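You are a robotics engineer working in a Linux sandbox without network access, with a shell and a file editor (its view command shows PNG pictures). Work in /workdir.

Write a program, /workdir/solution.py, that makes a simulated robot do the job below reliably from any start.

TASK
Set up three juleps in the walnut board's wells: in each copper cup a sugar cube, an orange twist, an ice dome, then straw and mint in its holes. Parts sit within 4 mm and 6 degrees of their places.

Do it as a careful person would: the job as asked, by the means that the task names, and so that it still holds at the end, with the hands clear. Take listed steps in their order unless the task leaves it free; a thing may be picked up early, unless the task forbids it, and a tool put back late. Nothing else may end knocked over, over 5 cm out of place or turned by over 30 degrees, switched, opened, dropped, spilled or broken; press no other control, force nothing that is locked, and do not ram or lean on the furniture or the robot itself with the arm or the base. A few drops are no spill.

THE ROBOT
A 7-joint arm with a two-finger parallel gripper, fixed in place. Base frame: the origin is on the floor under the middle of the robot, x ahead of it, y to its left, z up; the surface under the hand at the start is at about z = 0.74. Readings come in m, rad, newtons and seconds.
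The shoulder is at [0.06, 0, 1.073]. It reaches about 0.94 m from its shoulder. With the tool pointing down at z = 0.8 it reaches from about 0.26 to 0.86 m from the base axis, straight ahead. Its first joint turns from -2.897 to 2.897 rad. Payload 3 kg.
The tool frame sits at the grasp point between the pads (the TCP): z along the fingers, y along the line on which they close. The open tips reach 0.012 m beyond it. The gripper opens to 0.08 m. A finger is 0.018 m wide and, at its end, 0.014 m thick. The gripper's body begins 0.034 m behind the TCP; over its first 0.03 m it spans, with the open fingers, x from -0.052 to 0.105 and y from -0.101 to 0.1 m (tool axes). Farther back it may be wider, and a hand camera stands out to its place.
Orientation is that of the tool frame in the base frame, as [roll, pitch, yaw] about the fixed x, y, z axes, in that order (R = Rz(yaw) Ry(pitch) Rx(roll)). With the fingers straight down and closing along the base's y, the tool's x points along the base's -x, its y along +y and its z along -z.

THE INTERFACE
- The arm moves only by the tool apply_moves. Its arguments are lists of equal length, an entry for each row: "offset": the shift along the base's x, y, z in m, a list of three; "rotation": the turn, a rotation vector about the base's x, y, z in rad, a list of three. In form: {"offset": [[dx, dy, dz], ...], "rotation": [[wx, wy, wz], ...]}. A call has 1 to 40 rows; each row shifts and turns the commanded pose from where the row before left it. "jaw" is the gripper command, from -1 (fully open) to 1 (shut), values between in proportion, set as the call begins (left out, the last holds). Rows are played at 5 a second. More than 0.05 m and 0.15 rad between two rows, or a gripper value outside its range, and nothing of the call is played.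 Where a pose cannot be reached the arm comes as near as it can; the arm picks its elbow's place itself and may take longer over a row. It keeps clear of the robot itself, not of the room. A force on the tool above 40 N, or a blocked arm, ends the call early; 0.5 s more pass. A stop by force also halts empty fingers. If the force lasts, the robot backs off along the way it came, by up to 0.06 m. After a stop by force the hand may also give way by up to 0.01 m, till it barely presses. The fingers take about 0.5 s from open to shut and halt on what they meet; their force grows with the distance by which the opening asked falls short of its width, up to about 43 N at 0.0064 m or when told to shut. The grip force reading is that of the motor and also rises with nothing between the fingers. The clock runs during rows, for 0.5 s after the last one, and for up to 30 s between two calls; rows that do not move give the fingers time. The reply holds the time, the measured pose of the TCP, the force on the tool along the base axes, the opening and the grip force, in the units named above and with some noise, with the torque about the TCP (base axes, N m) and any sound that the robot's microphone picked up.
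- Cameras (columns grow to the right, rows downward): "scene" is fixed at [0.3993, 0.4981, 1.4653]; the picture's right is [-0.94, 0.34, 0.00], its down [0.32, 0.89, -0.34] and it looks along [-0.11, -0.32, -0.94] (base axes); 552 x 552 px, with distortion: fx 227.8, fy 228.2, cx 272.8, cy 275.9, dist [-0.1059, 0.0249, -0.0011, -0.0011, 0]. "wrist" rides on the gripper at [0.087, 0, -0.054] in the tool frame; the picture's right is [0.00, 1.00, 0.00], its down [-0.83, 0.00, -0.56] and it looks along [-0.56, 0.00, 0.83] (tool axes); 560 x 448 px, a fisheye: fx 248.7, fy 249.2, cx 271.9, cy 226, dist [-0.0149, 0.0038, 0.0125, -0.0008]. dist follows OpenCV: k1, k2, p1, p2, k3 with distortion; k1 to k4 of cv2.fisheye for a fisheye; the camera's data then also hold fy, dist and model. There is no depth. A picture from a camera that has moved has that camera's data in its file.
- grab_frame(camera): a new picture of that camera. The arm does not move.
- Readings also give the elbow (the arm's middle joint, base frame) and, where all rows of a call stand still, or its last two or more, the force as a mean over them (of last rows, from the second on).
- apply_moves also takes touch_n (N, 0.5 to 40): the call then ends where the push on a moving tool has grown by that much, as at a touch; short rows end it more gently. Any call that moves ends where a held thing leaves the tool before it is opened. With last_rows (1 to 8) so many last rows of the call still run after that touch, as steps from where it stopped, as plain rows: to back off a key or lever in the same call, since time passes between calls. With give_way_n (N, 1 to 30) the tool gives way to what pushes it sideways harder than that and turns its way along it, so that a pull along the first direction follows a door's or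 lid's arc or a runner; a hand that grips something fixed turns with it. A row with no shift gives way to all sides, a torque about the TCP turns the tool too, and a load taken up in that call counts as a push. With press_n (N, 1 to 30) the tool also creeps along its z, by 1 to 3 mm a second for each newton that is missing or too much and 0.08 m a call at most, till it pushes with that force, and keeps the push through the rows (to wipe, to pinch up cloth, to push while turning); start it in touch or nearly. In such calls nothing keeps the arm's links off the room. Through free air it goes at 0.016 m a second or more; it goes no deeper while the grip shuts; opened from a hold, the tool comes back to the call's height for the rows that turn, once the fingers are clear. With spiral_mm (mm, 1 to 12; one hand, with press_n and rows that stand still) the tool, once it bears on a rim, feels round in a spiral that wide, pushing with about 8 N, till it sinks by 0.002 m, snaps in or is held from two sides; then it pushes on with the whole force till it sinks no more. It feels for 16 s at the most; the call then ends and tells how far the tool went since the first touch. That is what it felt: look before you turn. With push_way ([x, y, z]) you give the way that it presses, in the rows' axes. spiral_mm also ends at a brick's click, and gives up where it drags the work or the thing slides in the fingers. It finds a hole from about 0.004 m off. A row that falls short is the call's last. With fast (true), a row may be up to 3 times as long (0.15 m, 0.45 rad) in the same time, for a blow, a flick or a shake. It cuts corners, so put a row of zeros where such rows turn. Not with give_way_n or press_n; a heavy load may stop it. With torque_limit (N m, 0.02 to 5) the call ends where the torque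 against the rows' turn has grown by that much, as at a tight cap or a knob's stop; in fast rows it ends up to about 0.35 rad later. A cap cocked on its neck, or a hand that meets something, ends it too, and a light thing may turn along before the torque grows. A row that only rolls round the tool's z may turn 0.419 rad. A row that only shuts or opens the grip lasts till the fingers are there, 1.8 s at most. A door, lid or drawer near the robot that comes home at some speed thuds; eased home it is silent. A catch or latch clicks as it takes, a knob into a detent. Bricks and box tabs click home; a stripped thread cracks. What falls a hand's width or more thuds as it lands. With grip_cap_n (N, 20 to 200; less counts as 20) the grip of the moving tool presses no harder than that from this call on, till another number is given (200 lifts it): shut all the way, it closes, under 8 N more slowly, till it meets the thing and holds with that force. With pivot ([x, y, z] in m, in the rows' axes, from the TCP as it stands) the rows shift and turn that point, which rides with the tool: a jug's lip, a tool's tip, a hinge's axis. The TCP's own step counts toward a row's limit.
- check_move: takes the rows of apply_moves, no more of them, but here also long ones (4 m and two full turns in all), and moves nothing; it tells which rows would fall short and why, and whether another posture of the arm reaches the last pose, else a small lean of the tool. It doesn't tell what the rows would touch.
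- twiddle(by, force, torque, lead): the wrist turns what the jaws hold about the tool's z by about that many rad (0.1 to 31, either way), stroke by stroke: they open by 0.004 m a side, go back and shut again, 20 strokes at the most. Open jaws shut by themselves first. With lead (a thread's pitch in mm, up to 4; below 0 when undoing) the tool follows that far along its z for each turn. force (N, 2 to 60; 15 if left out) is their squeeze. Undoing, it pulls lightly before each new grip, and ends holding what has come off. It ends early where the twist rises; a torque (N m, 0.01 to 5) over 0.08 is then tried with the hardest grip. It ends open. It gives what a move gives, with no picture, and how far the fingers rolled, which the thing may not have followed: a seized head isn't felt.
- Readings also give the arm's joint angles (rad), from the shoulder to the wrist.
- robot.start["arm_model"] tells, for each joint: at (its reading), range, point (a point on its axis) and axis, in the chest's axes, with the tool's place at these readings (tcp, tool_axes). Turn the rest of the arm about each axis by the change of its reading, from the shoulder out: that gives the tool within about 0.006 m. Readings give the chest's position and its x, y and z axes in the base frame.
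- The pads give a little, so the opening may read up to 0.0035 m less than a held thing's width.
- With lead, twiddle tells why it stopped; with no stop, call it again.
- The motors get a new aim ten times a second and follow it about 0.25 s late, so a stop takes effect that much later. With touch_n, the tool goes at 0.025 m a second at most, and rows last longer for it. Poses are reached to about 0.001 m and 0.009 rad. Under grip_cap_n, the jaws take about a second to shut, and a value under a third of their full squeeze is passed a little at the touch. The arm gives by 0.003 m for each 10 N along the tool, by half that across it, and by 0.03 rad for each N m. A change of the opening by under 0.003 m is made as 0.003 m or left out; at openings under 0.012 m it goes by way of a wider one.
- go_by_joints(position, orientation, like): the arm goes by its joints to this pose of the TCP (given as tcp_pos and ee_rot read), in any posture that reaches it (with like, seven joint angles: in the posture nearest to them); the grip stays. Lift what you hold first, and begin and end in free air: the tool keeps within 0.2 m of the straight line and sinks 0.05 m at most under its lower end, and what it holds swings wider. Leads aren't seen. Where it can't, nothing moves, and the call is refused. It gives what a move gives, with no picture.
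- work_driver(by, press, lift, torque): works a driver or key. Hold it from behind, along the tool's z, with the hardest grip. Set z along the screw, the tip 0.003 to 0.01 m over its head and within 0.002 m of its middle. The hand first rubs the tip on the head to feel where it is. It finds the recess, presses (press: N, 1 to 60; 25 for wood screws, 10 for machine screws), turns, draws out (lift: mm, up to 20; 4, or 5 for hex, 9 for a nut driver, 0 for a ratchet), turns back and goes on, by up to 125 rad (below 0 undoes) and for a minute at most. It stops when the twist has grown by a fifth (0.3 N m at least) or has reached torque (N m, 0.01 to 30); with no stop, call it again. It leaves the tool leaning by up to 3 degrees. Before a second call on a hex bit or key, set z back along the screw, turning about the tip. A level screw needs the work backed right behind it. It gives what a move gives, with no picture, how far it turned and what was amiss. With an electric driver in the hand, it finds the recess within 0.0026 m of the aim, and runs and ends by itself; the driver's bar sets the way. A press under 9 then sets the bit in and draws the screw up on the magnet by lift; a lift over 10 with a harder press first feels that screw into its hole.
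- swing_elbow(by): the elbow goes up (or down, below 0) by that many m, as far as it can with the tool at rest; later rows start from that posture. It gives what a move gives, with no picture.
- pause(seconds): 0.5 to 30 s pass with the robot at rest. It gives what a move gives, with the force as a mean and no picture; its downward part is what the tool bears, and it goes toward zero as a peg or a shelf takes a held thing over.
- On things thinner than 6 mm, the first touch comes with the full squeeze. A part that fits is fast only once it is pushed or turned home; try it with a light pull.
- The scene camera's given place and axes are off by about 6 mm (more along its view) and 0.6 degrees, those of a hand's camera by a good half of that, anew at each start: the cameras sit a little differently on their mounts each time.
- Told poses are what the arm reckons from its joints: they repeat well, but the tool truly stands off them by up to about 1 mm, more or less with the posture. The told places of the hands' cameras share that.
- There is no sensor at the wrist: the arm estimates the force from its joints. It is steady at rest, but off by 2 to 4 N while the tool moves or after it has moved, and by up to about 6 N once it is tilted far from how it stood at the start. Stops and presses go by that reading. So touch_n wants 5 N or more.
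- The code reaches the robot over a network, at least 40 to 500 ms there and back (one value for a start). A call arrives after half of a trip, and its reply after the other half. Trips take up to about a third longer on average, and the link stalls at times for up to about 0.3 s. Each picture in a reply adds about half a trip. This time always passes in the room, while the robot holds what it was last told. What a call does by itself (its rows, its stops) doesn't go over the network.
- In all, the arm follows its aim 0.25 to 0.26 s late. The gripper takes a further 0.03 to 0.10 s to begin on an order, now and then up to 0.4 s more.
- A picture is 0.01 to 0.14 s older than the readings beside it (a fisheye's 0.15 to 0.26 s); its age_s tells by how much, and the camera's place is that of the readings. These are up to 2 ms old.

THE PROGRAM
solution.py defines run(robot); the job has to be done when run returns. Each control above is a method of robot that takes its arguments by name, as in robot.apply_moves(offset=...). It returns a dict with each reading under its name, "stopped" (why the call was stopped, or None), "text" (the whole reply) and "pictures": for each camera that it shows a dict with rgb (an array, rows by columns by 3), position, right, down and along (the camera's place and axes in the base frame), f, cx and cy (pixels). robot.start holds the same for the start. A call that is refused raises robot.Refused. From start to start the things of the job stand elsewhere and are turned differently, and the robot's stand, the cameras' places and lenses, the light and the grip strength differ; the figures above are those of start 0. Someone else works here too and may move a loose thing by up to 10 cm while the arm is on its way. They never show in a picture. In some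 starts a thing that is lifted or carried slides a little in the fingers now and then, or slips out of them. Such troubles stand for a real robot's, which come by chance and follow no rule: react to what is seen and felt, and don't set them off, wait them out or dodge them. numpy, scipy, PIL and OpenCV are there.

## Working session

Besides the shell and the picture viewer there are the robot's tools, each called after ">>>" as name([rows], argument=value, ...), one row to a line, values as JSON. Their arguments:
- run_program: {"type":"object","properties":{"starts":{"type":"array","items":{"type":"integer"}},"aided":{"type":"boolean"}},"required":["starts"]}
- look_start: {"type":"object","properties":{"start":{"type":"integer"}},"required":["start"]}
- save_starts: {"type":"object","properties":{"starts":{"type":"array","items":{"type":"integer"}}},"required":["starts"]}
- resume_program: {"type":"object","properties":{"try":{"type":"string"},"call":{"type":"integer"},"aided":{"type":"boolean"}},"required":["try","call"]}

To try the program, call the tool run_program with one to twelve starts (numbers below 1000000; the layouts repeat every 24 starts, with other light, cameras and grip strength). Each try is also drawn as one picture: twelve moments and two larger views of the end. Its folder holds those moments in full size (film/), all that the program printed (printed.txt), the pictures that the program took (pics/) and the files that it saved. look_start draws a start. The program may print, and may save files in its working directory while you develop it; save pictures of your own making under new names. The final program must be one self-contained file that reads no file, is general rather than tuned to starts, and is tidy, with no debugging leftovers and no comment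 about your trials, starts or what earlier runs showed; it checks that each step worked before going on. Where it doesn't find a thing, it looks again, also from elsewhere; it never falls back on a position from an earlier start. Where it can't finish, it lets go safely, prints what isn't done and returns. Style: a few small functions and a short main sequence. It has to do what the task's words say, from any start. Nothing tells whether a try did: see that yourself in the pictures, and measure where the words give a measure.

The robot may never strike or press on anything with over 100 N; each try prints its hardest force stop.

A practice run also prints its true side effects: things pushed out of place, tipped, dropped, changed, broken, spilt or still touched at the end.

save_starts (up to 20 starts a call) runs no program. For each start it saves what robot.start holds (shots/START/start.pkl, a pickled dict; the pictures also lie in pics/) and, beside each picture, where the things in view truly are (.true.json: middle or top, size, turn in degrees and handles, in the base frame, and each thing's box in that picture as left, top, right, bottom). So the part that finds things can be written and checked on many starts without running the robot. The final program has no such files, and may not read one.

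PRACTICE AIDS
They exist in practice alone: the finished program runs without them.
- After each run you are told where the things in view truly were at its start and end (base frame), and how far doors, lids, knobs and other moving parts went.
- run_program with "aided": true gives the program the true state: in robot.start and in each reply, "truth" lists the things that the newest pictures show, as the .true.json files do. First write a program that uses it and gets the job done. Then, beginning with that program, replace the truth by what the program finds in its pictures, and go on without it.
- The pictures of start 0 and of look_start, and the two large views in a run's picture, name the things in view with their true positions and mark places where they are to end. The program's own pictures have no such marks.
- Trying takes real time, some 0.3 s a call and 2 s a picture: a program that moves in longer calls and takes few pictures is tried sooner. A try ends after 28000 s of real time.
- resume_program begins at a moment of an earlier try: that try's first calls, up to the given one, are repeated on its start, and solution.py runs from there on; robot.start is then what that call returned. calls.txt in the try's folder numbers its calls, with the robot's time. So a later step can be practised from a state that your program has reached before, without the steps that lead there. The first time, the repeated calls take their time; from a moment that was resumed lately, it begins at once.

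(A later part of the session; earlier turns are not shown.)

```bash
cd /workdir && cat src/a_geom.py src/b_arm.py
```

```text
"""Sets up three juleps in the walnut board's wells, as the recipe card shows them.

The hand camera surveys the counter and finds the parts. Each part is then looked at closely, gripped in
a way that keeps the hand clear at both ends, put in its place and checked there.
"""
from collections import namedtuple
from contextlib import suppress
from copy import copy
from itertools import chain, islice, product

import cv2
import numpy as np
from scipy import ndimage
from scipy.optimize import least_squares
from scipy.spatial.transform import Rotation

UP = np.array([0.0, 0.0, 1.0])
TOOL_DOWN = np.diag([-1.0, 1.0, -1.0])
LENS = np.array([0.087, 0.0, -0.054])      # the hand camera's nominal place in the tool frame
PAD = (0.009, 0.0092, 0.0094)              # a finger pad's half width, thickness and reach beyond the TCP
FINGERTIP = 0.012

COUNTER = 0.74
FLOOR = 0.004                              # the thickness of a cup's floor, of the dish and of the ice pan
BOARD_SIZE = (0.135, 0.0475, 0.022)        # half length, half width, height
WELL_PITCH, WELL_RADIUS, WELL_DEPTH = 0.088, 0.0264, 0.010
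CUP_HEIGHT, CUP_MOUTH, CUP_FOOT = 0.095, 0.0282, 0.0238
HOLE_HEIGHT, HOLE_DEPTH, HOLE_OFFSET, HOLE_RADIUS = 0.078, 0.056, 0.0125, 0.0041
CUBE_SIDE, TWIST_TOP = 0.015, 0.0115
STICK, CROWN = 0.1245, 0.110               # the length of a straw or stalk; where a stalk's leaves sit
STRAW_RADIUS, STEM_RADIUS = 0.0035, 0.0022

# outline: (height, radius) pairs. seat: where its foot belongs, in the frame of what carries it.
# grip: the height at which it is held. tilts: of the tool against its axis, the best first.
# sides: the yaws at which it can be gripped. turns: in how many positions round its axis it looks the same.
# width: between the pads. pinch: the opening asked to hold it. opening: to reach round it.
Kind = namedtuple("Kind", "name outline seat grip tilts sides turns width pinch opening")
ROUND = 24
ALL_ROUND = tuple(np.arange(ROUND) * 2 * np.pi / ROUND)
BOARD = Kind("walnut board", None, None, None, None, None, 2, None, None, None)
CUP = Kind("copper cup", ((0, 0.026), (CUP_HEIGHT, 0.030)), (0, 0, BOARD_SIZE[2] - WELL_DEPTH),
           0.084, (0, 0.2, -0.2, 0.4, -0.4, 0.6, -0.6, 0.8, 1.0), ALL_ROUND, ROUND, 0.0585, 0.054, 0.072)
CUBE = Kind("sugar cube", ((0, 0.0105), (CUBE_SIDE, 0.0105)), (0, -0.009, FLOOR),
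            0.0178, (0,), ALL_ROUND[::6], 4, 0.0144, 0.011, 0.024)
TWIST = Kind("orange twist", ((0, 0.012), (0.014, 0.012)), (-0.0012, 0.0095, FLOOR),
             0.0145, (0,), ALL_ROUND[::12], 1, 0.0144, 0.011, 0.023)
DOME = Kind("ice dome", ((0, 0.023), (0.05, 0.026), (0.052, 0.029), (0.066, 0.026), (0.076, 0.016), (0.08, 0.003)),
            (0, 0, 0.045), 0.056, (0, 0.15, -0.15, 0.3, -0.3, 0.55, 0.8, 1.0), ALL_ROUND[1::2], 2, 0.056, 0.051, 0.068)
STRAW = Kind("straw", ((0, STRAW_RADIUS), (STICK, STRAW_RADIUS)), (HOLE_OFFSET, 0, HOLE_HEIGHT - HOLE_DEPTH),
             0.113, (0, 0.2, -0.15, 0.4, 0.6), ALL_ROUND, ROUND, 0.007, 0.0069, 0.018)
MINT = Kind("mint stalk", ((0, STEM_RADIUS), (0.098, STEM_RADIUS), (0.104, 0.013), (CROWN, 0.0165), (0.118, 0.013),
                           (STICK, 0.003)), (-HOLE_OFFSET, 0, HOLE_HEIGHT - HOLE_DEPTH),
            CROWN, (0, 0.3, 0.75, 0.9, 0.62, 1.1, 1.3, 1.45), ALL_ROUND, ROUND, 0.030, 0.026, 0.042)
KINDS = (BOARD, CUP, CUBE, TWIST, DOME, STRAW, MINT)


# ------------------------------------------------------------------ geometry

def unit(v):
    v = np.asarray(v, float)
    return v / (np.linalg.norm(v, axis=-1, keepdims=True) + 1e-12)


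def turn(vector):
    return cv2.Rodrigues(np.asarray(vector, float))[0]


def turn_vector(matrix):
    return Rotation.from_matrix(matrix).as_rotvec()


def wrap(angle, period=2 * np.pi):
    return (angle + period / 2) % period - period / 2


def heading(angle):
    return np.array([np.cos(angle), np.sin(angle), 0.0])


def bearing(v):
    return np.arctan2(v[1], v[0])


def at_height(p, z):
    return np.array([p[0], p[1], z])


def apart(a, b):
    """Distance between two places, seen from above."""
    return np.hypot(a[0] - b[0], a[1] - b[1])


def facing(yaw, tilt=0.0):
    """Tool axes with the fingers down, the camera looking along yaw, and the fingers tilted that way."""
    return turn(yaw * UP) @ turn([0.0, -tilt, 0.0]) @ TOOL_DOWN


def swing(a, b):
    """The shortest rotation vector that turns direction a into direction b."""
    axis = np.cross(a, b)
    return unit(axis) * np.arctan2(np.linalg.norm(axis), np.dot(a, b))


def ramp(x, low, high):
    """Goes from 0 at low to 1 at high."""
    return np.clip((x - low) / (high - low), 0.0, 1.0)


def circle(count):
    """Level directions all round."""
    angles = np.arange(count) * 2 * np.pi / count
    return np.c_[np.cos(angles), np.sin(angles), np.zeros(count)]


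def ring_round(way, radius):
    """Eight offsets round a direction."""
    return radius * circle(8) @ turn(swing(UP, way)).T


def box_skin(low, high, step):
    """Points on the faces of a box."""
    axes = [np.linspace(a, b, int(abs(b - a) / step) + 2) for a, b in zip(low, high)]
    points = np.stack(np.meshgrid(*axes), -1).reshape(-1, 3)
    return points[((points == low) | (points == high)).any(1)]


def thinned(points, cell):
    """One point from each small cube of space."""
    return points[np.unique(np.round(points / cell) @ [1e8, 1e4, 1.0], return_index=True)[1]]


class Pose(namedtuple("Pose", "p R")):
    """A place and three axes. pose @ other chains poses, pose(points) carries points out of its frame."""

    def __matmul__(self, other):
        return Pose(self.p + self.R @ other.p, self.R @ other.R)

    def __call__(self, points):
        return self.p + np.asarray(points) @ self.R.T

    def inverse(self):
        return Pose(-self.p @ self.R, self.R.T)

    def shifted(self, by):
        return Pose(self.p + by, self.R)

    def backed(self, by):
        return self.shifted(-by * self.R[:, 2])

    def spun(self, angle):
        return Pose(self.p, self.R @ turn(angle * UP))


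class Part:
    """A thing of the job. Its frame sits under its middle, z along its axis, x to the right once it is in place."""

    def __init__(self, kind, foot, yaw=0.0, way=UP, quality=1.0):
        self.kind, self.quality = kind, quality
        self.pose = Pose(np.array(foot, float), turn(swing(UP, way)) @ turn(yaw * UP))

    foot = property(lambda self: self.pose.p)
    way = property(lambda self: self.pose.R[:, 2])
    yaw = property(lambda self: bearing(self.pose.R[:, 0]))
    middle = property(lambda self: self.pose(UP * (self.kind.outline[-1][0] / 2 if self.kind.outline else 0.0)))

    def face(self, yaw):
        """Of the positions that the pictures can't tell apart, takes the one nearest to yaw."""
        self.pose = self.pose.spun(yaw + wrap(self.yaw - yaw, 2 * np.pi / max(self.kind.turns, 2)) - self.yaw)
        return self


def skin(kind, step=0.0015):
    """Points on the surface of a thing, in its own frame."""
    if kind is BOARD:
        return box_skin([-BOARD_SIZE[0], -BOARD_SIZE[1], BOARD_SIZE[2]], BOARD_SIZE, step)
    corners = np.array([(0.0, 0.0), *kind.outline, (kind.outline[-1][0], 0.0)])
    rings = np.vstack([np.linspace(a, b, int(np.linalg.norm(b - a) / step) + 2) for a, b in zip(corners, corners[1:])])
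    return np.vstack([height * UP + radius * circle(int(2 * np.pi * radius / step) + 3) for height, radius in rings])


# ------------------------------------------------------------------ the arm

class Kinematics:
    """The arm's joints, to tell beforehand which poses it can reach."""

    def __init__(self, start):
        model = start["arm_model"]
        chest = np.array(start["chest position"])
        self.zero = np.array(model["at"])
        self.limits = np.array(model["range"])
        self.points = np.array(model["point"]) + chest
        self.axes = unit(model["axis"])
        self.tcp = np.array(model["tcp"]) + chest
        self.tool = Rotation.from_euler("xyz", start["ee_rot"]).as_matrix()
        self.shoulder = self.points[0]

    def forward(self, q):
        R, t, points, axes = np.eye(3), np.zeros(3), [], []
        for point, axis, angle in zip(self.points, self.axes, q - self.zero):
            points.append(R @ point + t)
            axes.append(R @ axis)
            R = R @ turn(axis * angle)
            t = points[-1] - R @ point
        return R @ self.tcp + t, R @ self.tool, np.array(points), np.array(axes)

    def azimuth(self, p):
        return bearing(p - self.shoulder)

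    def split(self, pose):
        """A tool orientation as its lean from straight down and a yaw within the last joint's range."""
        lean = swing(-UP, pose.R[:, 2])
        yaw = bearing(-(turn(-lean) @ pose.R)[:, 0])
        middle = self.azimuth(pose.p) - self.limits[6].mean()
        return lean, middle + wrap(yaw - middle)

    def swivel(self, q):
        """How far the elbow is swung aside from its highest place."""
        shoulder, elbow, wrist = self.forward(q)[2][[0, 3, 4]]
        normal = unit(np.cross(wrist - shoulder, elbow - shoulder))
        return np.arcsin(abs(normal[2]) / np.hypot(*unit(wrist - shoulder)[:2]) / 1.001)

    def forearm(self, q):
        """Points round the forearm, whose wrist end bulges to one side."""
        _, _, points, axes = self.forward(q)
        rim = 0.056 * circle(16) @ turn(swing(UP, axes[5])).T
        return np.vstack([points[4] - back * axes[4] + side * axes[5] + rim
                          for back in (0.0, 0.07, 0.14, 0.21) for side in (-0.05, 0.0, 0.065, 0.13)])

    def solve(self, pose):
        """Elbow-up joint angles for a pose, or None where it lies out of easy reach."""
        low, high = self.limits[:, 0] + 0.06, self.limits[:, 1] - 0.06
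        low[2:4], high[2] = (-0.1, 0.56), 0.1
        azimuth = self.azimuth(pose.p)
        q = np.array([azimuth, 0.4, 0.0, 1.9, 0.0, 0.8, azimuth - self.split(pose)[1]])
        for _ in range(60):
            q = np.clip(q, low, high)
            here, axes_now, points, axes = self.forward(q)
            error = np.r_[pose.p - here, 0.3 * turn_vector(pose.R @ axes_now.T)]
            if np.linalg.norm(error) < 5e-4:
                return q
            J = np.vstack([np.cross(axes, here - points).T, 0.3 * axes.T])
            step = J.T @ np.linalg.solve(J @ J.T + 2e-4 * np.eye(6), error)
            J[:, ((q <= low) & (step < 0)) | ((q >= high) & (step > 0))] = 0.0
            step = J.T @ np.linalg.solve(J @ J.T + 2e-4 * np.eye(6), error)
            q = q + step * min(1.0, 0.4 / (np.abs(step).max() + 1e-9))
        return None


class Arm:
    """Moves the tool to absolute poses and keeps the newest readings."""

    def __init__(self, robot):
        self.robot = robot
        self.joints = Kinematics(robot.start)
        self.read(robot.start)
        self.aim, self.resting = self.pose, False

    def read(self, reply):
        self.pose = Pose(np.array(reply["tcp_pos"]), Rotation.from_euler("xyz", reply["ee_rot"]).as_matrix())
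        self.q, self.stopped = np.array(reply["joint angles"]), reply.get("stopped")
        self.width, self.squeeze = reply["grip_width"], reply["finger_force"]

    def steps(self, start, end, stride):
        """Poses from start to end, near enough to each other to be rows."""
        (lean0, yaw0), (lean1, yaw1) = self.joints.split(start), self.joints.split(end)
        angle = np.linalg.norm(lean1 - lean0) + abs(yaw1 - yaw0)
        count = int(np.ceil(max(np.linalg.norm(end.p - start.p) / stride, angle / 0.14, 1)))
        return [Pose(start.p + (end.p - start.p) * s,
                     turn(lean0 + (lean1 - lean0) * s) @ facing(yaw0 + (yaw1 - yaw0) * s))
                for s in np.arange(1, count + 1) / count]

    def miss(self):
        """How far the tool stands from its aim, a turn of a tenth of a radian counting as a centimetre."""
        return max(np.linalg.norm(self.pose.p - self.aim.p), 0.1 * np.linalg.norm(turn_vector(self.pose.R @ self.aim.R.T)))

    def play(self, *poses, stride=0.04, **options):
        """Sends the rows that lead through the poses; tells whether they all ran."""
        path = [self.aim]
        for pose in poses:
            path += self.steps(path[-1], pose, stride)
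        self.resting = len(poses) > 2 and poses[-1] is poses[-3]
        for first in range(0, len(path) - 1, 40):
            part = path[first:first + 41]
            self.read(self.robot.apply_moves(
                offset=[(b.p - a.p).tolist() for a, b in zip(part, part[1:])],
                rotation=[turn_vector(b.R @ a.R.T).tolist() for a, b in zip(part, part[1:])], **options))
            self.aim = part[-1]
            if self.stopped or self.miss() > 0.012:
                self.aim, self.resting = self.pose, False
                return False
        return True

    def move(self, *poses, **options):
        """Goes through the poses, making up for a small shortfall; tells whether the last one was reached."""
        for _ in range(3):
            if not self.play(*poses, **options):
                return False
            if self.miss() < 0.002:
                return True
            self.aim, poses = self.pose, poses[-1:]
        return False

    def feel(self, *poses):
        """Goes slowly through the poses; tells whether it got there without touching anything."""
        return self.play(*poses, touch_n=6)

    def rest(self):
        if not self.resting:
            self.play(self.aim, self.aim, self.aim)

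    def open(self, width, rows=2):
        self.play(*[self.aim] * rows, jaw=float(np.clip(1 - width / 0.04, -1, 1)), grip_cap_n=20)
        self.resting = False

    def by_joints(self, pose):
        """Goes to a pose in free air and takes the elbow-up posture there."""
        like = self.joints.solve(pose)
        if like is not None:
            with suppress(self.robot.Refused):
                self.read(self.robot.go_by_joints(position=pose.p.tolist(), like=like.tolist(),
                                                  orientation=Rotation.from_matrix(pose.R).as_euler("xyz").tolist()))
                self.aim, self.resting = self.pose, False

    def raise_elbow(self):
        if self.joints.swivel(self.q) > 0.15:
            with suppress(self.robot.Refused):
                self.read(self.robot.swing_elbow(by=0.2))
                self.move(self.aim)
```

```bash
cd /workdir && cat src/c_pic.py src/d_cal.py src/e_find.py
```

```text
# ------------------------------------------------------------------ pictures

def told_axes(data):
    """A camera's right, down and along, as rows."""
    return Rotation.from_matrix([data["right"], data["down"], data["along"]]).as_matrix()


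class Picture:
    """A picture of the hand camera, with the mapping between its pixels and the room."""

    def __init__(self, data, tool, width, mount, white):
        self.rgb, white = np.asarray(data["rgb"], np.uint8), np.float32(white)
        tones = np.log(cv2.GaussianBlur(np.float32(self.rgb), (0, 0), 0.6) / white + 0.04)
        self.layers = np.float16([(self.rgb / white).mean(2), tones.mean(2),
                                  tones[..., 0] - tones[..., 1], tones[..., 2] - tones[..., 1]])
        self.tool, self.width = tool, width
        self.told_place, self.told_axes = np.array(data["position"], float), told_axes(data)
        self.K = np.array([[data["f"], 0, data["cx"]], [0, data["fy"], data["cy"]], [0, 0, 1.0]])
        self.dist = np.array(data["dist"], float)
        self.remount(mount)
        self.free = self.free_pixels()

    gray = property(lambda self: np.float32(self.layers[0]))
    light = property(lambda self: np.float32(self.layers[1]))
    red = property(lambda self: np.float32(self.layers[2]))
    blue = property(lambda self: np.float32(self.layers[3]))

    def remount(self, mount):
        """Applies the camera's measured offset from its told place: a turn and a shift in its own axes."""
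        self.axes = turn(mount[:3]) @ self.told_axes
        self.place = self.told_place + mount[3:] @ self.told_axes

    def pixels(self, points):
        v = (np.asarray(points, np.float32) - np.float32(self.place)) @ np.float32(self.axes.T)
        r = np.hypot(v[..., 0], v[..., 1]) + 1e-9
        a = np.arctan2(r, v[..., 2])
        a2, k = a * a, np.float32(self.dist)
        scale = a * (1 + a2 * (k[0] + a2 * (k[1] + a2 * (k[2] + a2 * k[3])))) / r
        scale = np.where(a < 1.4, scale, 10 / r)
        return v[..., :2] * scale[..., None] * np.float32(self.K.diagonal()[:2]) + np.float32(self.K[:2, 2])

    def own_rays(self, pixels):
        flat = cv2.fisheye.undistortPoints(np.array(pixels, float).reshape(-1, 1, 2), self.K, self.dist)
        return unit(np.c_[flat.reshape(-1, 2), np.ones(len(flat))]).reshape(np.shape(pixels)[:-1] + (3,))

    def rays(self, pixels):
        return self.own_rays(pixels) @ self.axes

    def on_level(self, pixels, z):
        rays = self.rays(pixels)
        return self.place + rays * (z - self.place[2]) / np.minimum(rays[..., 2:], -1e-3)

    def cover(self, mask, points):
        """Clears the pixels behind a convex body."""
        outline = cv2.convexHull(np.round(self.pixels(np.asarray(points))).astype(np.int32))
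        cv2.fillConvexPoly(mask, outline, 0)

    def free_pixels(self):
        """The pixels that show the room: inside the lens circle and not hidden by the hand."""
        rows, columns = np.indices(self.rgb.shape[:2])
        radius = np.hypot(columns - self.K[0, 2], rows - self.K[1, 2])
        mask = (radius < 1.08 * self.K[0, 0]).astype(np.uint8)
        edge = self.pixels(self.tool([[0.021, y, -0.030] for y in np.linspace(-0.14, 0.14, 29)]))
        mask[rows > np.interp(columns, edge[:, 0], edge[:, 1])] = 0
        for side in (-1, 1):
            for part in ([(0.014, -0.002, 0.016), (-0.012, -0.002, 0.018)],
                         [(-0.004, -0.002, 0.016), (-0.024, 0.002, 0.028), (-0.036, 0.002, 0.028)]):
                self.cover(mask, self.tool([[x, side * (self.width / 2 + y), z] for z, *ys in part
                                                 for y in ys for x in (-0.012, 0.012)]))
        mask[[0, -1]] = mask[:, [0, -1]] = 0
        return mask

    def view_of(self, points):
        """Where the points show, and how much this picture counts there."""
        pixels, offset = self.pixels(points), np.float32(self.place) - np.asarray(points, np.float32)
        square = (offset ** 2).sum(-1)
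        return pixels, self.at(self.free, pixels) * np.maximum(offset[..., 2], 0.0) ** 2 / square ** 2

    @staticmethod
    def at(image, pixels):
        flat = pixels.reshape(-1, 2).astype(np.float32)
        padded = np.resize(flat, (-(-len(flat) // 256), 256, 2))
        values = cv2.remap(image, padded, None, cv2.INTER_LINEAR)
        return values.reshape((-1,) + image.shape[2:])[:len(flat)].reshape(pixels.shape[:-1] + image.shape[2:])


class Grid:
    """Square cells over a patch of the counter."""

    def __init__(self, middle, reach, cell):
        self.cell = cell
        self.size = 2 * int(round(reach / cell)) + 1
        self.corner = np.array(middle[:2]) - cell * (self.size // 2)

    def points(self, z):
        rows, columns = np.indices((self.size, self.size))
        return np.float32(self.place(np.stack([columns, rows], -1), z))

    def place(self, cells, z):
        flat = self.corner + np.asarray(cells) * self.cell
        return np.concatenate([flat, np.broadcast_to(z, flat.shape[:-1])[..., None]], -1)

    def cells(self, points):
        return (np.asarray(points)[..., :2] - self.corner) / self.cell

    def round(self, middle, radius):
        """Tells which cells lie near a place."""
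        return np.float32(np.linalg.norm(self.points(0.0)[..., :2] - middle[:2], axis=-1) < radius)

    def mean(self, image, inside, reach, yaw=0.0):
        """The mean of an image round each cell, over the offsets x, y (turned by yaw) where inside(x, y) holds."""
        count = int(reach / self.cell) + 1
        y, x = np.mgrid[-count:count + 1, -count:count + 1] * self.cell
        mask = inside(np.cos(yaw) * x + np.sin(yaw) * y, np.cos(yaw) * y - np.sin(yaw) * x).astype(np.float32)
        return cv2.filter2D(image, -1, mask / mask.sum())

    def ring(self, image, inner, outer):
        return self.mean(image, lambda x, y: (np.hypot(x, y) >= inner) & (np.hypot(x, y) <= outer), outer)

    def box(self, image, yaw, length, width):
        return self.mean(image, lambda x, y: (abs(x) <= length) & (abs(y) <= width), np.hypot(length, width), yaw)

    def best(self, score, yaws, z):
        """The top value, place and yaw of a score that depends on a yaw."""
        (_, top, _, cell), yaw = max(((cv2.minMaxLoc(score(yaw)), yaw) for yaw in yaws), key=lambda found: found[0][1])
        return top, self.place(cell, z), yaw

    def peaks(self, score, least, spacing, z, most=12):
        """The places of a score's local maxima, the highest first."""
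        top = ndimage.maximum_filter(score, int(2 * spacing / self.cell) + 1)
        cells = np.argwhere((score >= top) & (score > least))
        places = []
        for cell in cells[np.argsort(-score[tuple(cells.T)])][:20 * most]:
            if all(apart(self.place(cell[::-1], z), other) > spacing for other in places):
                places.append(self.place(cell[::-1], z))
        return places[:most]


def blend(pictures, layers, points):
    """The mean over the pictures of what their layers show at the points."""
    total = weights = 0.0
    for picture, layer in zip(pictures, layers):
        pixels, weight = picture.view_of(points)
        weight = weight[..., None] if layer.ndim == 3 else weight
        total, weights = total + picture.at(layer, pixels) * weight, weights + weight
    return np.float32(total / (weights + 1e-3))


# ------------------------------------------------------------------ the camera's mount

def matched_pixels(pictures):
    """Pixel pairs that show the same spot in two pictures, as (first, second, pixels, pixels)."""
    sift, features, pairs = cv2.SIFT_create(1500, contrastThreshold=0.015), [], []
    for picture in pictures:
        grid = Grid(picture.on_level(picture.K[:2, 2], COUNTER), 0.42, 0.0012)
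        pixels = picture.pixels(grid.points(COUNTER))
        gray = np.uint8(picture.at(picture.rgb, pixels).mean(2))
        mask = cv2.erode(picture.at(picture.free, pixels), np.ones((11, 11)))
        keys, codes = sift.detectAndCompute(gray, mask)
        spots = grid.place(np.reshape([key.pt for key in keys], (-1, 2)) - 0.25, COUNTER)
        features.append((picture.pixels(spots), codes))
    for i, j in zip(*np.triu_indices(len(pictures), 1)):
        if min(len(features[i][0]), len(features[j][0])) > 10:
            matches = cv2.BFMatcher().knnMatch(features[i][1], features[j][1], 2)
            good = np.array([(a.queryIdx, a.trainIdx) for a, b in matches if a.distance < 0.7 * b.distance])
            if len(good) > 10 and np.linalg.norm(pictures[i].place - pictures[j].place) > 0.05:
                pairs.append((pictures[i], pictures[j], features[i][0][good[:, 0]], features[j][0][good[:, 1]]))
    return pairs


def crossing(place_a, rays_a, place_b, rays_b):
    """Where pairs of rays pass each other, and how far apart, as an angle."""
    normal = np.cross(rays_a, rays_b)
    square = (normal ** 2).sum(-1) + 1e-9
    along_a = (np.cross(place_b - place_a, rays_b) * normal).sum(-1) / square
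    along_b = (np.cross(place_b - place_a, rays_a) * normal).sum(-1) / square
    points = (place_a + along_a[..., None] * rays_a + place_b + along_b[..., None] * rays_b) / 2
    return points, ((place_b - place_a) * normal).sum(-1) / np.sqrt(square) / np.hypot(along_a, along_b)


def step_edge(profile):
    """Where a profile rises most steeply, in samples."""
    slope = ndimage.gaussian_filter1d(profile, 3.0, order=1)
    return float(np.argmax(slope))


def pad_marks(pictures):
    """Pixels on the outer edge and on the tip of each finger's dark pad."""
    picture = pictures[0]
    image = np.percentile([p.rgb.mean(2) for p in pictures], 70, axis=0).astype(np.float32)
    span, marks = np.arange(-0.007, 0.007, 0.0001), []
    for side in (-1, 1):
        y, z = np.meshgrid(picture.width / 2 + PAD[1] + span, PAD[2] + span)
        spots = picture.pixels(picture.tool(np.stack([0 * y + PAD[0], side * y, z], -1)))
        patch = picture.at(image, spots)
        outer = step_edge(patch[10:45].mean(0))
        inside = max(int(outer) - 35, 15)
        tip = step_edge(patch[:, inside - 15:inside + 15].mean(1))
        marks.append((side, spots[30, int(outer)], spots[int(tip), inside]))
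    return marks


def calibrate(pictures):
    """The camera's offset on its mount, from spots seen in several pictures and from the finger pads."""
    pairs = [(a, a.own_rays(u), b, b.own_rays(v)) for a, b, u, v in matched_pixels(pictures)]
    first, marks = pictures[0], pad_marks(pictures)

    def meetings(mount):
        for picture in pictures:
            picture.remount(mount)
        found = [crossing(a.place, u @ a.axes, b.place, v @ b.axes) for a, u, b, v in pairs]
        return np.vstack([f[0] for f in found]), np.concatenate([f[1] for f in found])

    def on_pad(pixel):
        lens, ray = first.tool.inverse()(first.place), first.rays(pixel) @ first.tool.R
        return lens + ray * (PAD[0] - lens[0]) / ray[0]

    def misfit(mount):
        gaps = meetings(mount)[1][likely]
        pads = [(side * on_pad(outer)[1] - first.width / 2 - PAD[1], on_pad(tip)[2] - PAD[2])
                for side, outer, tip in marks]
        return np.r_[250 * gaps, np.repeat(1000 * np.ravel(pads), 10), mount / 0.02]

    points, gaps = meetings(np.zeros(6))
    likely = (np.abs(gaps) < 0.04) & (np.abs(points[:, 2] - COUNTER - 0.12) < 0.16)
    mount = least_squares(misfit, np.zeros(6), loss="cauchy", f_scale=0.4, x_scale=0.001).x
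    meetings(mount)
    return mount


def tool_from_camera(sights):
    """From pairs of the tool's coarse and the camera's fine axes: the turn between them, and the former's bias."""
    mean = Rotation.from_matrix([camera @ tool for tool, camera in sights]).mean().as_matrix()
    gaps = np.ravel([turn_vector(tool @ mean.T @ camera) for tool, camera in sights])
    shares = np.linalg.lstsq(np.vstack([np.c_[tool, np.eye(3)] for tool, _ in sights]), gaps, rcond=0.01)[0]
    return mean @ turn(shares[:3]), turn(shares[3:])


def white_of(frames):
    """The colour of the counter's marble in this light."""
    colours = np.vstack([np.reshape(frame["rgb"], (-1, 3))[::17] for frame in frames]).astype(float)
    level = colours.mean(1)
    return np.median(colours[(level > np.percentile(level, 55)) & (level < np.percentile(level, 90))], axis=0)


# ------------------------------------------------------------------ finding things by their edges

def steepest(profiles, span):
    """Where each profile rises most steeply, and by how much per metre."""
    slope = ndimage.gaussian_filter1d(profiles, 1.5, order=1, mode="nearest") / (span[1] - span[0])
    rows, best = np.arange(len(slope)), np.clip(slope.argmax(1), 1, len(span) - 2)
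    before, top, after = slope[rows, best - 1], slope[rows, best], slope[rows, best + 1]
    shift = np.clip(0.5 * (before - after) / np.minimum(before - 2 * top + after, -1e-9), -1, 1)
    return span[best] + shift * (span[1] - span[0]), top


def fit_outline(pictures, outline, guess, slack, reaches=(0.005, 0.0025), shows=None, shade=lambda p: p.gray):
    """Fits an outline's figures to dark-to-bright edges; tells the share of the outline that was met.

    outline(figures) gives level edges as points, each with the direction to its brighter side.
    """
    figures = guess = np.array(guess, float)
    slack = np.array(slack)
    for reach in reaches:
        points, normals = outline(figures)
        span, marks = np.linspace(-reach, reach, 21), []
        for picture in pictures:
            pixels, weight = picture.view_of(points[:, None] + span[:, None] * normals[:, None])
            offset, rise = steepest(picture.at(shade(picture), pixels), span)
            weight = weight.min(1) * (shows(picture, points, normals) if shows else 1.0)
            marks += [np.c_[np.arange(len(points)), np.tile(picture.place, (len(points), 1)),
                            points + offset[:, None] * normals, weight, rise][weight > 0]]
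        marks = np.vstack(marks)
        if len(marks) < 12:
            return guess, 0.0
        index, lens, spot, clear = marks[:, 0].astype(int), marks[:, 1:4], marks[:, 4:7], ramp(marks[:, 8], 4, 20)
        weight = marks[:, 7] / marks[:, 7].max()

        def gaps(figures):
            points, normals = (part[index] for part in outline(figures))
            met = lens + (spot - lens) * ((points[:, 2] - lens[:, 2]) / (spot[:, 2] - lens[:, 2]))[:, None]
            return ((met - points) * normals).sum(1) / 0.0005

        def misfit(figures):
            gap = gaps(figures)
            return np.r_[np.sqrt(weight * clear) * gap / (1 + gap ** 2) ** 0.35, (figures - guess) / slack]

        figures = least_squares(misfit, figures, x_scale=slack, max_nfev=30).x
    return figures, np.average(clear * (np.abs(gaps(figures)) < 2), weights=weight)


def rectangle(half_length, half_width, step):
    """Points round a rectangle, short of its corners, with their outward directions."""
    points, normals = [], []
    for side in (-1, 1):
        for t in np.linspace(-0.75, 0.75, max(int(1.5 * half_length / step), 5)):
            points.append([t * half_length, side * half_width, 0.0])
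            normals.append([0.0, side, 0.0])
        for t in np.linspace(-0.75, 0.75, max(int(1.5 * half_width / step), 5)):
            points.append([side * half_length, t * half_width, 0.0])
            normals.append([side, 0.0, 0.0])
    return np.array(points), np.array(normals)


def far_side(picture, points, normals):
    """Tells which edges of a top face stand free against what lies behind them."""
    return ((points - picture.place) * normals).sum(1) > 0.0


def fit_board(pictures, middle, yaw):
    points, normals = rectangle(*BOARD_SIZE[:2], 0.004)
    sides, ways = len(points), circle(36)
    points = np.vstack([points] + [ways * WELL_RADIUS + [k * WELL_PITCH, 0, 0] for k in (-1, 0, 1)])
    normals = np.vstack([normals, ways, ways, ways])
    well = np.arange(len(points)) >= sides

    def outline(f):
        grown = points + normals * np.where(well, f[4], f[3])[:, None]
        return grown @ turn(f[2] * UP).T + [f[0], f[1], COUNTER + BOARD_SIZE[2]], normals @ turn(f[2] * UP).T

    f, share = fit_outline(pictures, outline, [*middle[:2], yaw, 0, 0], [0.01, 0.01, 0.1, 1e-4, 1e-4],
                           (0.008, 0.004, 0.0025), lambda *edge: far_side(*edge) | well)
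    return Part(BOARD, at_height(f, COUNTER), f[2], quality=share)


def find_boards(pictures, middle, reach):
    grid, (length, width, height) = Grid(middle, reach + BOARD_SIZE[0], 0.003), BOARD_SIZE
    walnut = blend(pictures, (ramp(p.red, 0.07, 0.15) * ramp(p.light, -0.15, -0.35) * ramp(p.blue, -0.42, -0.28)
                              for p in pictures), grid.points(COUNTER + height))
    score, middle, yaw = grid.best(
        lambda yaw: 3 * grid.box(walnut, yaw, length, width) - 2 * grid.box(walnut, yaw, length + 0.01, width + 0.01),
        np.radians(np.arange(0, 180, 2)), COUNTER)
    return sure([fit_board(pictures, middle, yaw)] if score > 0.6 else [], 0.35)


def sure(parts, least):
    """The parts that were seen well enough, the best first, each once."""
    kept = []
    for part in sorted(parts, key=lambda part: -part.quality):
        if part.quality >= least and all(np.linalg.norm(part.middle - other.middle) > 0.008 for other in kept):
            kept.append(part)
    return kept


def fit_cup(pictures, rim):
    ways = circle(48)
    f, share = fit_outline(pictures, lambda f: (f[:3] + ways * f[3], ways), [*rim, CUP_MOUTH],
                           [0.01, 0.01, 0.002, 0.0003])
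    return Part(CUP, f[:3] - CUP_HEIGHT * UP, quality=share)


def find_cups(pictures, middle, reach, floor=COUNTER):
    grid = Grid(middle, reach + 0.035, 0.002)
    inside = blend(pictures, (ramp(p.light, -0.7, -1.4) * ramp(p.red - p.blue, 0.0, 0.2) for p in pictures),
                   grid.points(floor + CUP_HEIGHT))
    score = grid.ring(inside, 0.019, 0.026) - grid.ring(inside, 0.030, 0.035)
    return sure([fit_cup(pictures, rim) for rim in grid.peaks(score, 0.3, 0.03, floor + CUP_HEIGHT)], 0.5)


def fit_held_cup(picture, pose):
    """The cup that hangs from the fingers about at this pose, measured by the edge of its foot."""
    ways = circle(72)
    ways = ways[ways @ unit(at_height(picture.place - pose.p, 0.0)) > 0.35]
    f, share = fit_outline([picture], lambda f: (at_height(f, pose.p[2]) + ways * f[2], ways), [*pose.p[:2], CUP_FOOT],
                           [0.01, 0.01, 0.0003], (0.008, 0.003), shade=lambda p: 0.5 * ramp(p.red - p.blue, 0.45, 0.05))
    return hung(CUP, pose, at_height(f, pose.p[2]), pose(CUP.grip * UP), share)


def hung(kind, pose, foot, upper, quality):
    """A part turned from a pose, no more than it takes to have its axis run from foot through upper."""
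    part = Part(kind, foot, quality=quality)
    part.pose = Pose(foot, turn(swing(pose.R[:, 2], upper - foot)) @ pose.R)
    return part


def fit_dome(pictures, middle, yaw):
    ways, side = np.tile(circle(20), (2, 1)), np.repeat([-1.0, 1.0], 20)
    slope = np.outer(0.45 * side * ways[:, 0], UP)

    def outline(f):
        points = np.outer(side * HOLE_OFFSET, [1, 0, 0]) + (ways - slope) * f[4]
        return points @ turn(f[3] * UP).T + f[:3], ways @ turn(f[3] * UP).T

    f, share = fit_outline(pictures, outline, [*middle, yaw, HOLE_RADIUS], [0.005, 0.005, 0.002, 0.3, 0.0003],
                           (0.003, 0.002))
    return Part(DOME, f[:3] - HOLE_HEIGHT * UP, f[3], quality=share)


def find_domes(pictures, middle, reach, floor=COUNTER + FLOOR):
    grid, z = Grid(middle, reach + 0.022, 0.0012), floor + HOLE_HEIGHT
    gray, cool = cv2.split(blend(pictures, (np.dstack([p.gray, p.blue - p.red]) for p in pictures), grid.points(z)))
    around = grid.ring(gray, 0.006, 0.009)
    score = (1 - grid.ring(gray, 0.0, 0.0035) / (around + 0.05)) * ramp(around, 0.35, 0.6)
    holes = grid.peaks(score * ramp(grid.ring(cool, 0.006, 0.009), 0.02, 0.1), 0.15, 0.006, z)
    return sure([fit_dome(pictures, (a + b) / 2, bearing(b - a)) for i, a in enumerate(holes) for b in holes[:i]
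                 if abs(apart(a, b) - 2 * HOLE_OFFSET) < 0.004], 0.7)


def fit_cube(pictures, top, reach=0.005, shade=lambda p: p.gray):
    grid, half = Grid(top, reach + 0.015, 0.0005), CUBE_SIDE / 2
    gray, near = blend(pictures, map(shade, pictures), grid.points(top[2])), grid.round(top, reach)
    _, top, yaw = grid.best(lambda yaw: grid.box(gray, yaw, half, half) - grid.box(gray, yaw, 0.01, 0.01) + near,
                            np.radians(np.arange(0, 90, 5)), top[2])
    points, normals = rectangle(half, half, 0.001)

    def outline(f):
        return (points + normals * f[4]) @ turn(f[3] * UP).T + f[:3], -normals @ turn(f[3] * UP).T

    f, share = fit_outline(pictures, outline, [*top, yaw, 0.0], [0.003, 0.003, 0.0005, 0.2, 0.0003], (0.002, 0.0015),
                           lambda picture, points, normals: np.where(far_side(picture, points, -normals), 1.0, 0.3),
                           shade)
    return Part(CUBE, f[:3] - CUBE_SIDE * UP, f[3], quality=share)


def find_cubes(pictures, middle, reach, floor=COUNTER + FLOOR):
    grid = Grid(middle, reach + 0.017, 0.0012)
    white = blend(pictures, (np.minimum(p.gray, 1.1) * ramp(p.red - p.blue, 0.3, 0.15) for p in pictures),
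                  grid.points(floor + CUBE_SIDE))
    score = grid.ring(white, 0.0, 0.006) - grid.ring(white, 0.012, 0.017)
    return sure([fit_cube(pictures, top) for top in grid.peaks(score, 0.25, 0.008, floor + CUBE_SIDE)], 0.72)


def peel(picture):
    return ramp(picture.red, 0.15, 0.4) * ramp(picture.blue, -0.15, -0.5)


def fit_twist(pictures, top, shade=lambda p: peel(p) * np.minimum(p.gray / 0.5, 1.2), cup=None):
    """A twist by the two turns of its peel. They look the same from either end."""
    grid = Grid(top, 0.022, 0.0005)
    orange = blend(pictures, map(shade, pictures), grid.points(top[2])) * (grid.round(cup.foot, 0.022) if cup else 1)
    near = grid.round(top, 0.006)

    def bands(x, y):
        return (abs(y) < 0.0075) & (abs(abs(x + 0.21 * y) - 0.005) < 0.0042)

    def beside(x, y):
        return (abs(y) < 0.011) & (abs(x + 0.21 * y) < 0.013) & ~bands(x, y)

    score, top, yaw = grid.best(
        lambda yaw: grid.mean(orange, bands, 0.015, yaw) - grid.mean(orange, beside, 0.019, yaw) + near,
        np.radians(np.arange(0, 180, 2)), top[2])
    return Part(TWIST, top - TWIST_TOP * UP, yaw, quality=score - 1)


def find_twists(pictures, middle, reach, floor=COUNTER + FLOOR):
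    grid = Grid(middle, reach + 0.018, 0.0012)
    orange = blend(pictures, map(peel, pictures), grid.points(floor + TWIST_TOP))
    score = grid.ring(orange, 0.0, 0.007) - 1.5 * grid.ring(orange, 0.014, 0.018)
    return sure([fit_twist(pictures, top) for top in grid.peaks(score, 0.5, 0.008, floor + TWIST_TOP)], 0.45)


def fit_in_cup(kind, pictures, cup, seat):
    """The cube or twist on a cup's floor, where shade and copper dull its colours."""
    if kind is CUBE:
        return fit_cube(pictures, cup.pose((FLOOR + CUBE_SIDE) * UP), 0.017, lambda p: 0.5 * ramp(p.red, 0.4, 0.0))
    return fit_twist(pictures, seat(TWIST_TOP * UP), lambda p: ramp(-p.blue - 0.3 * p.red, 0.1, 0.3), cup)
```

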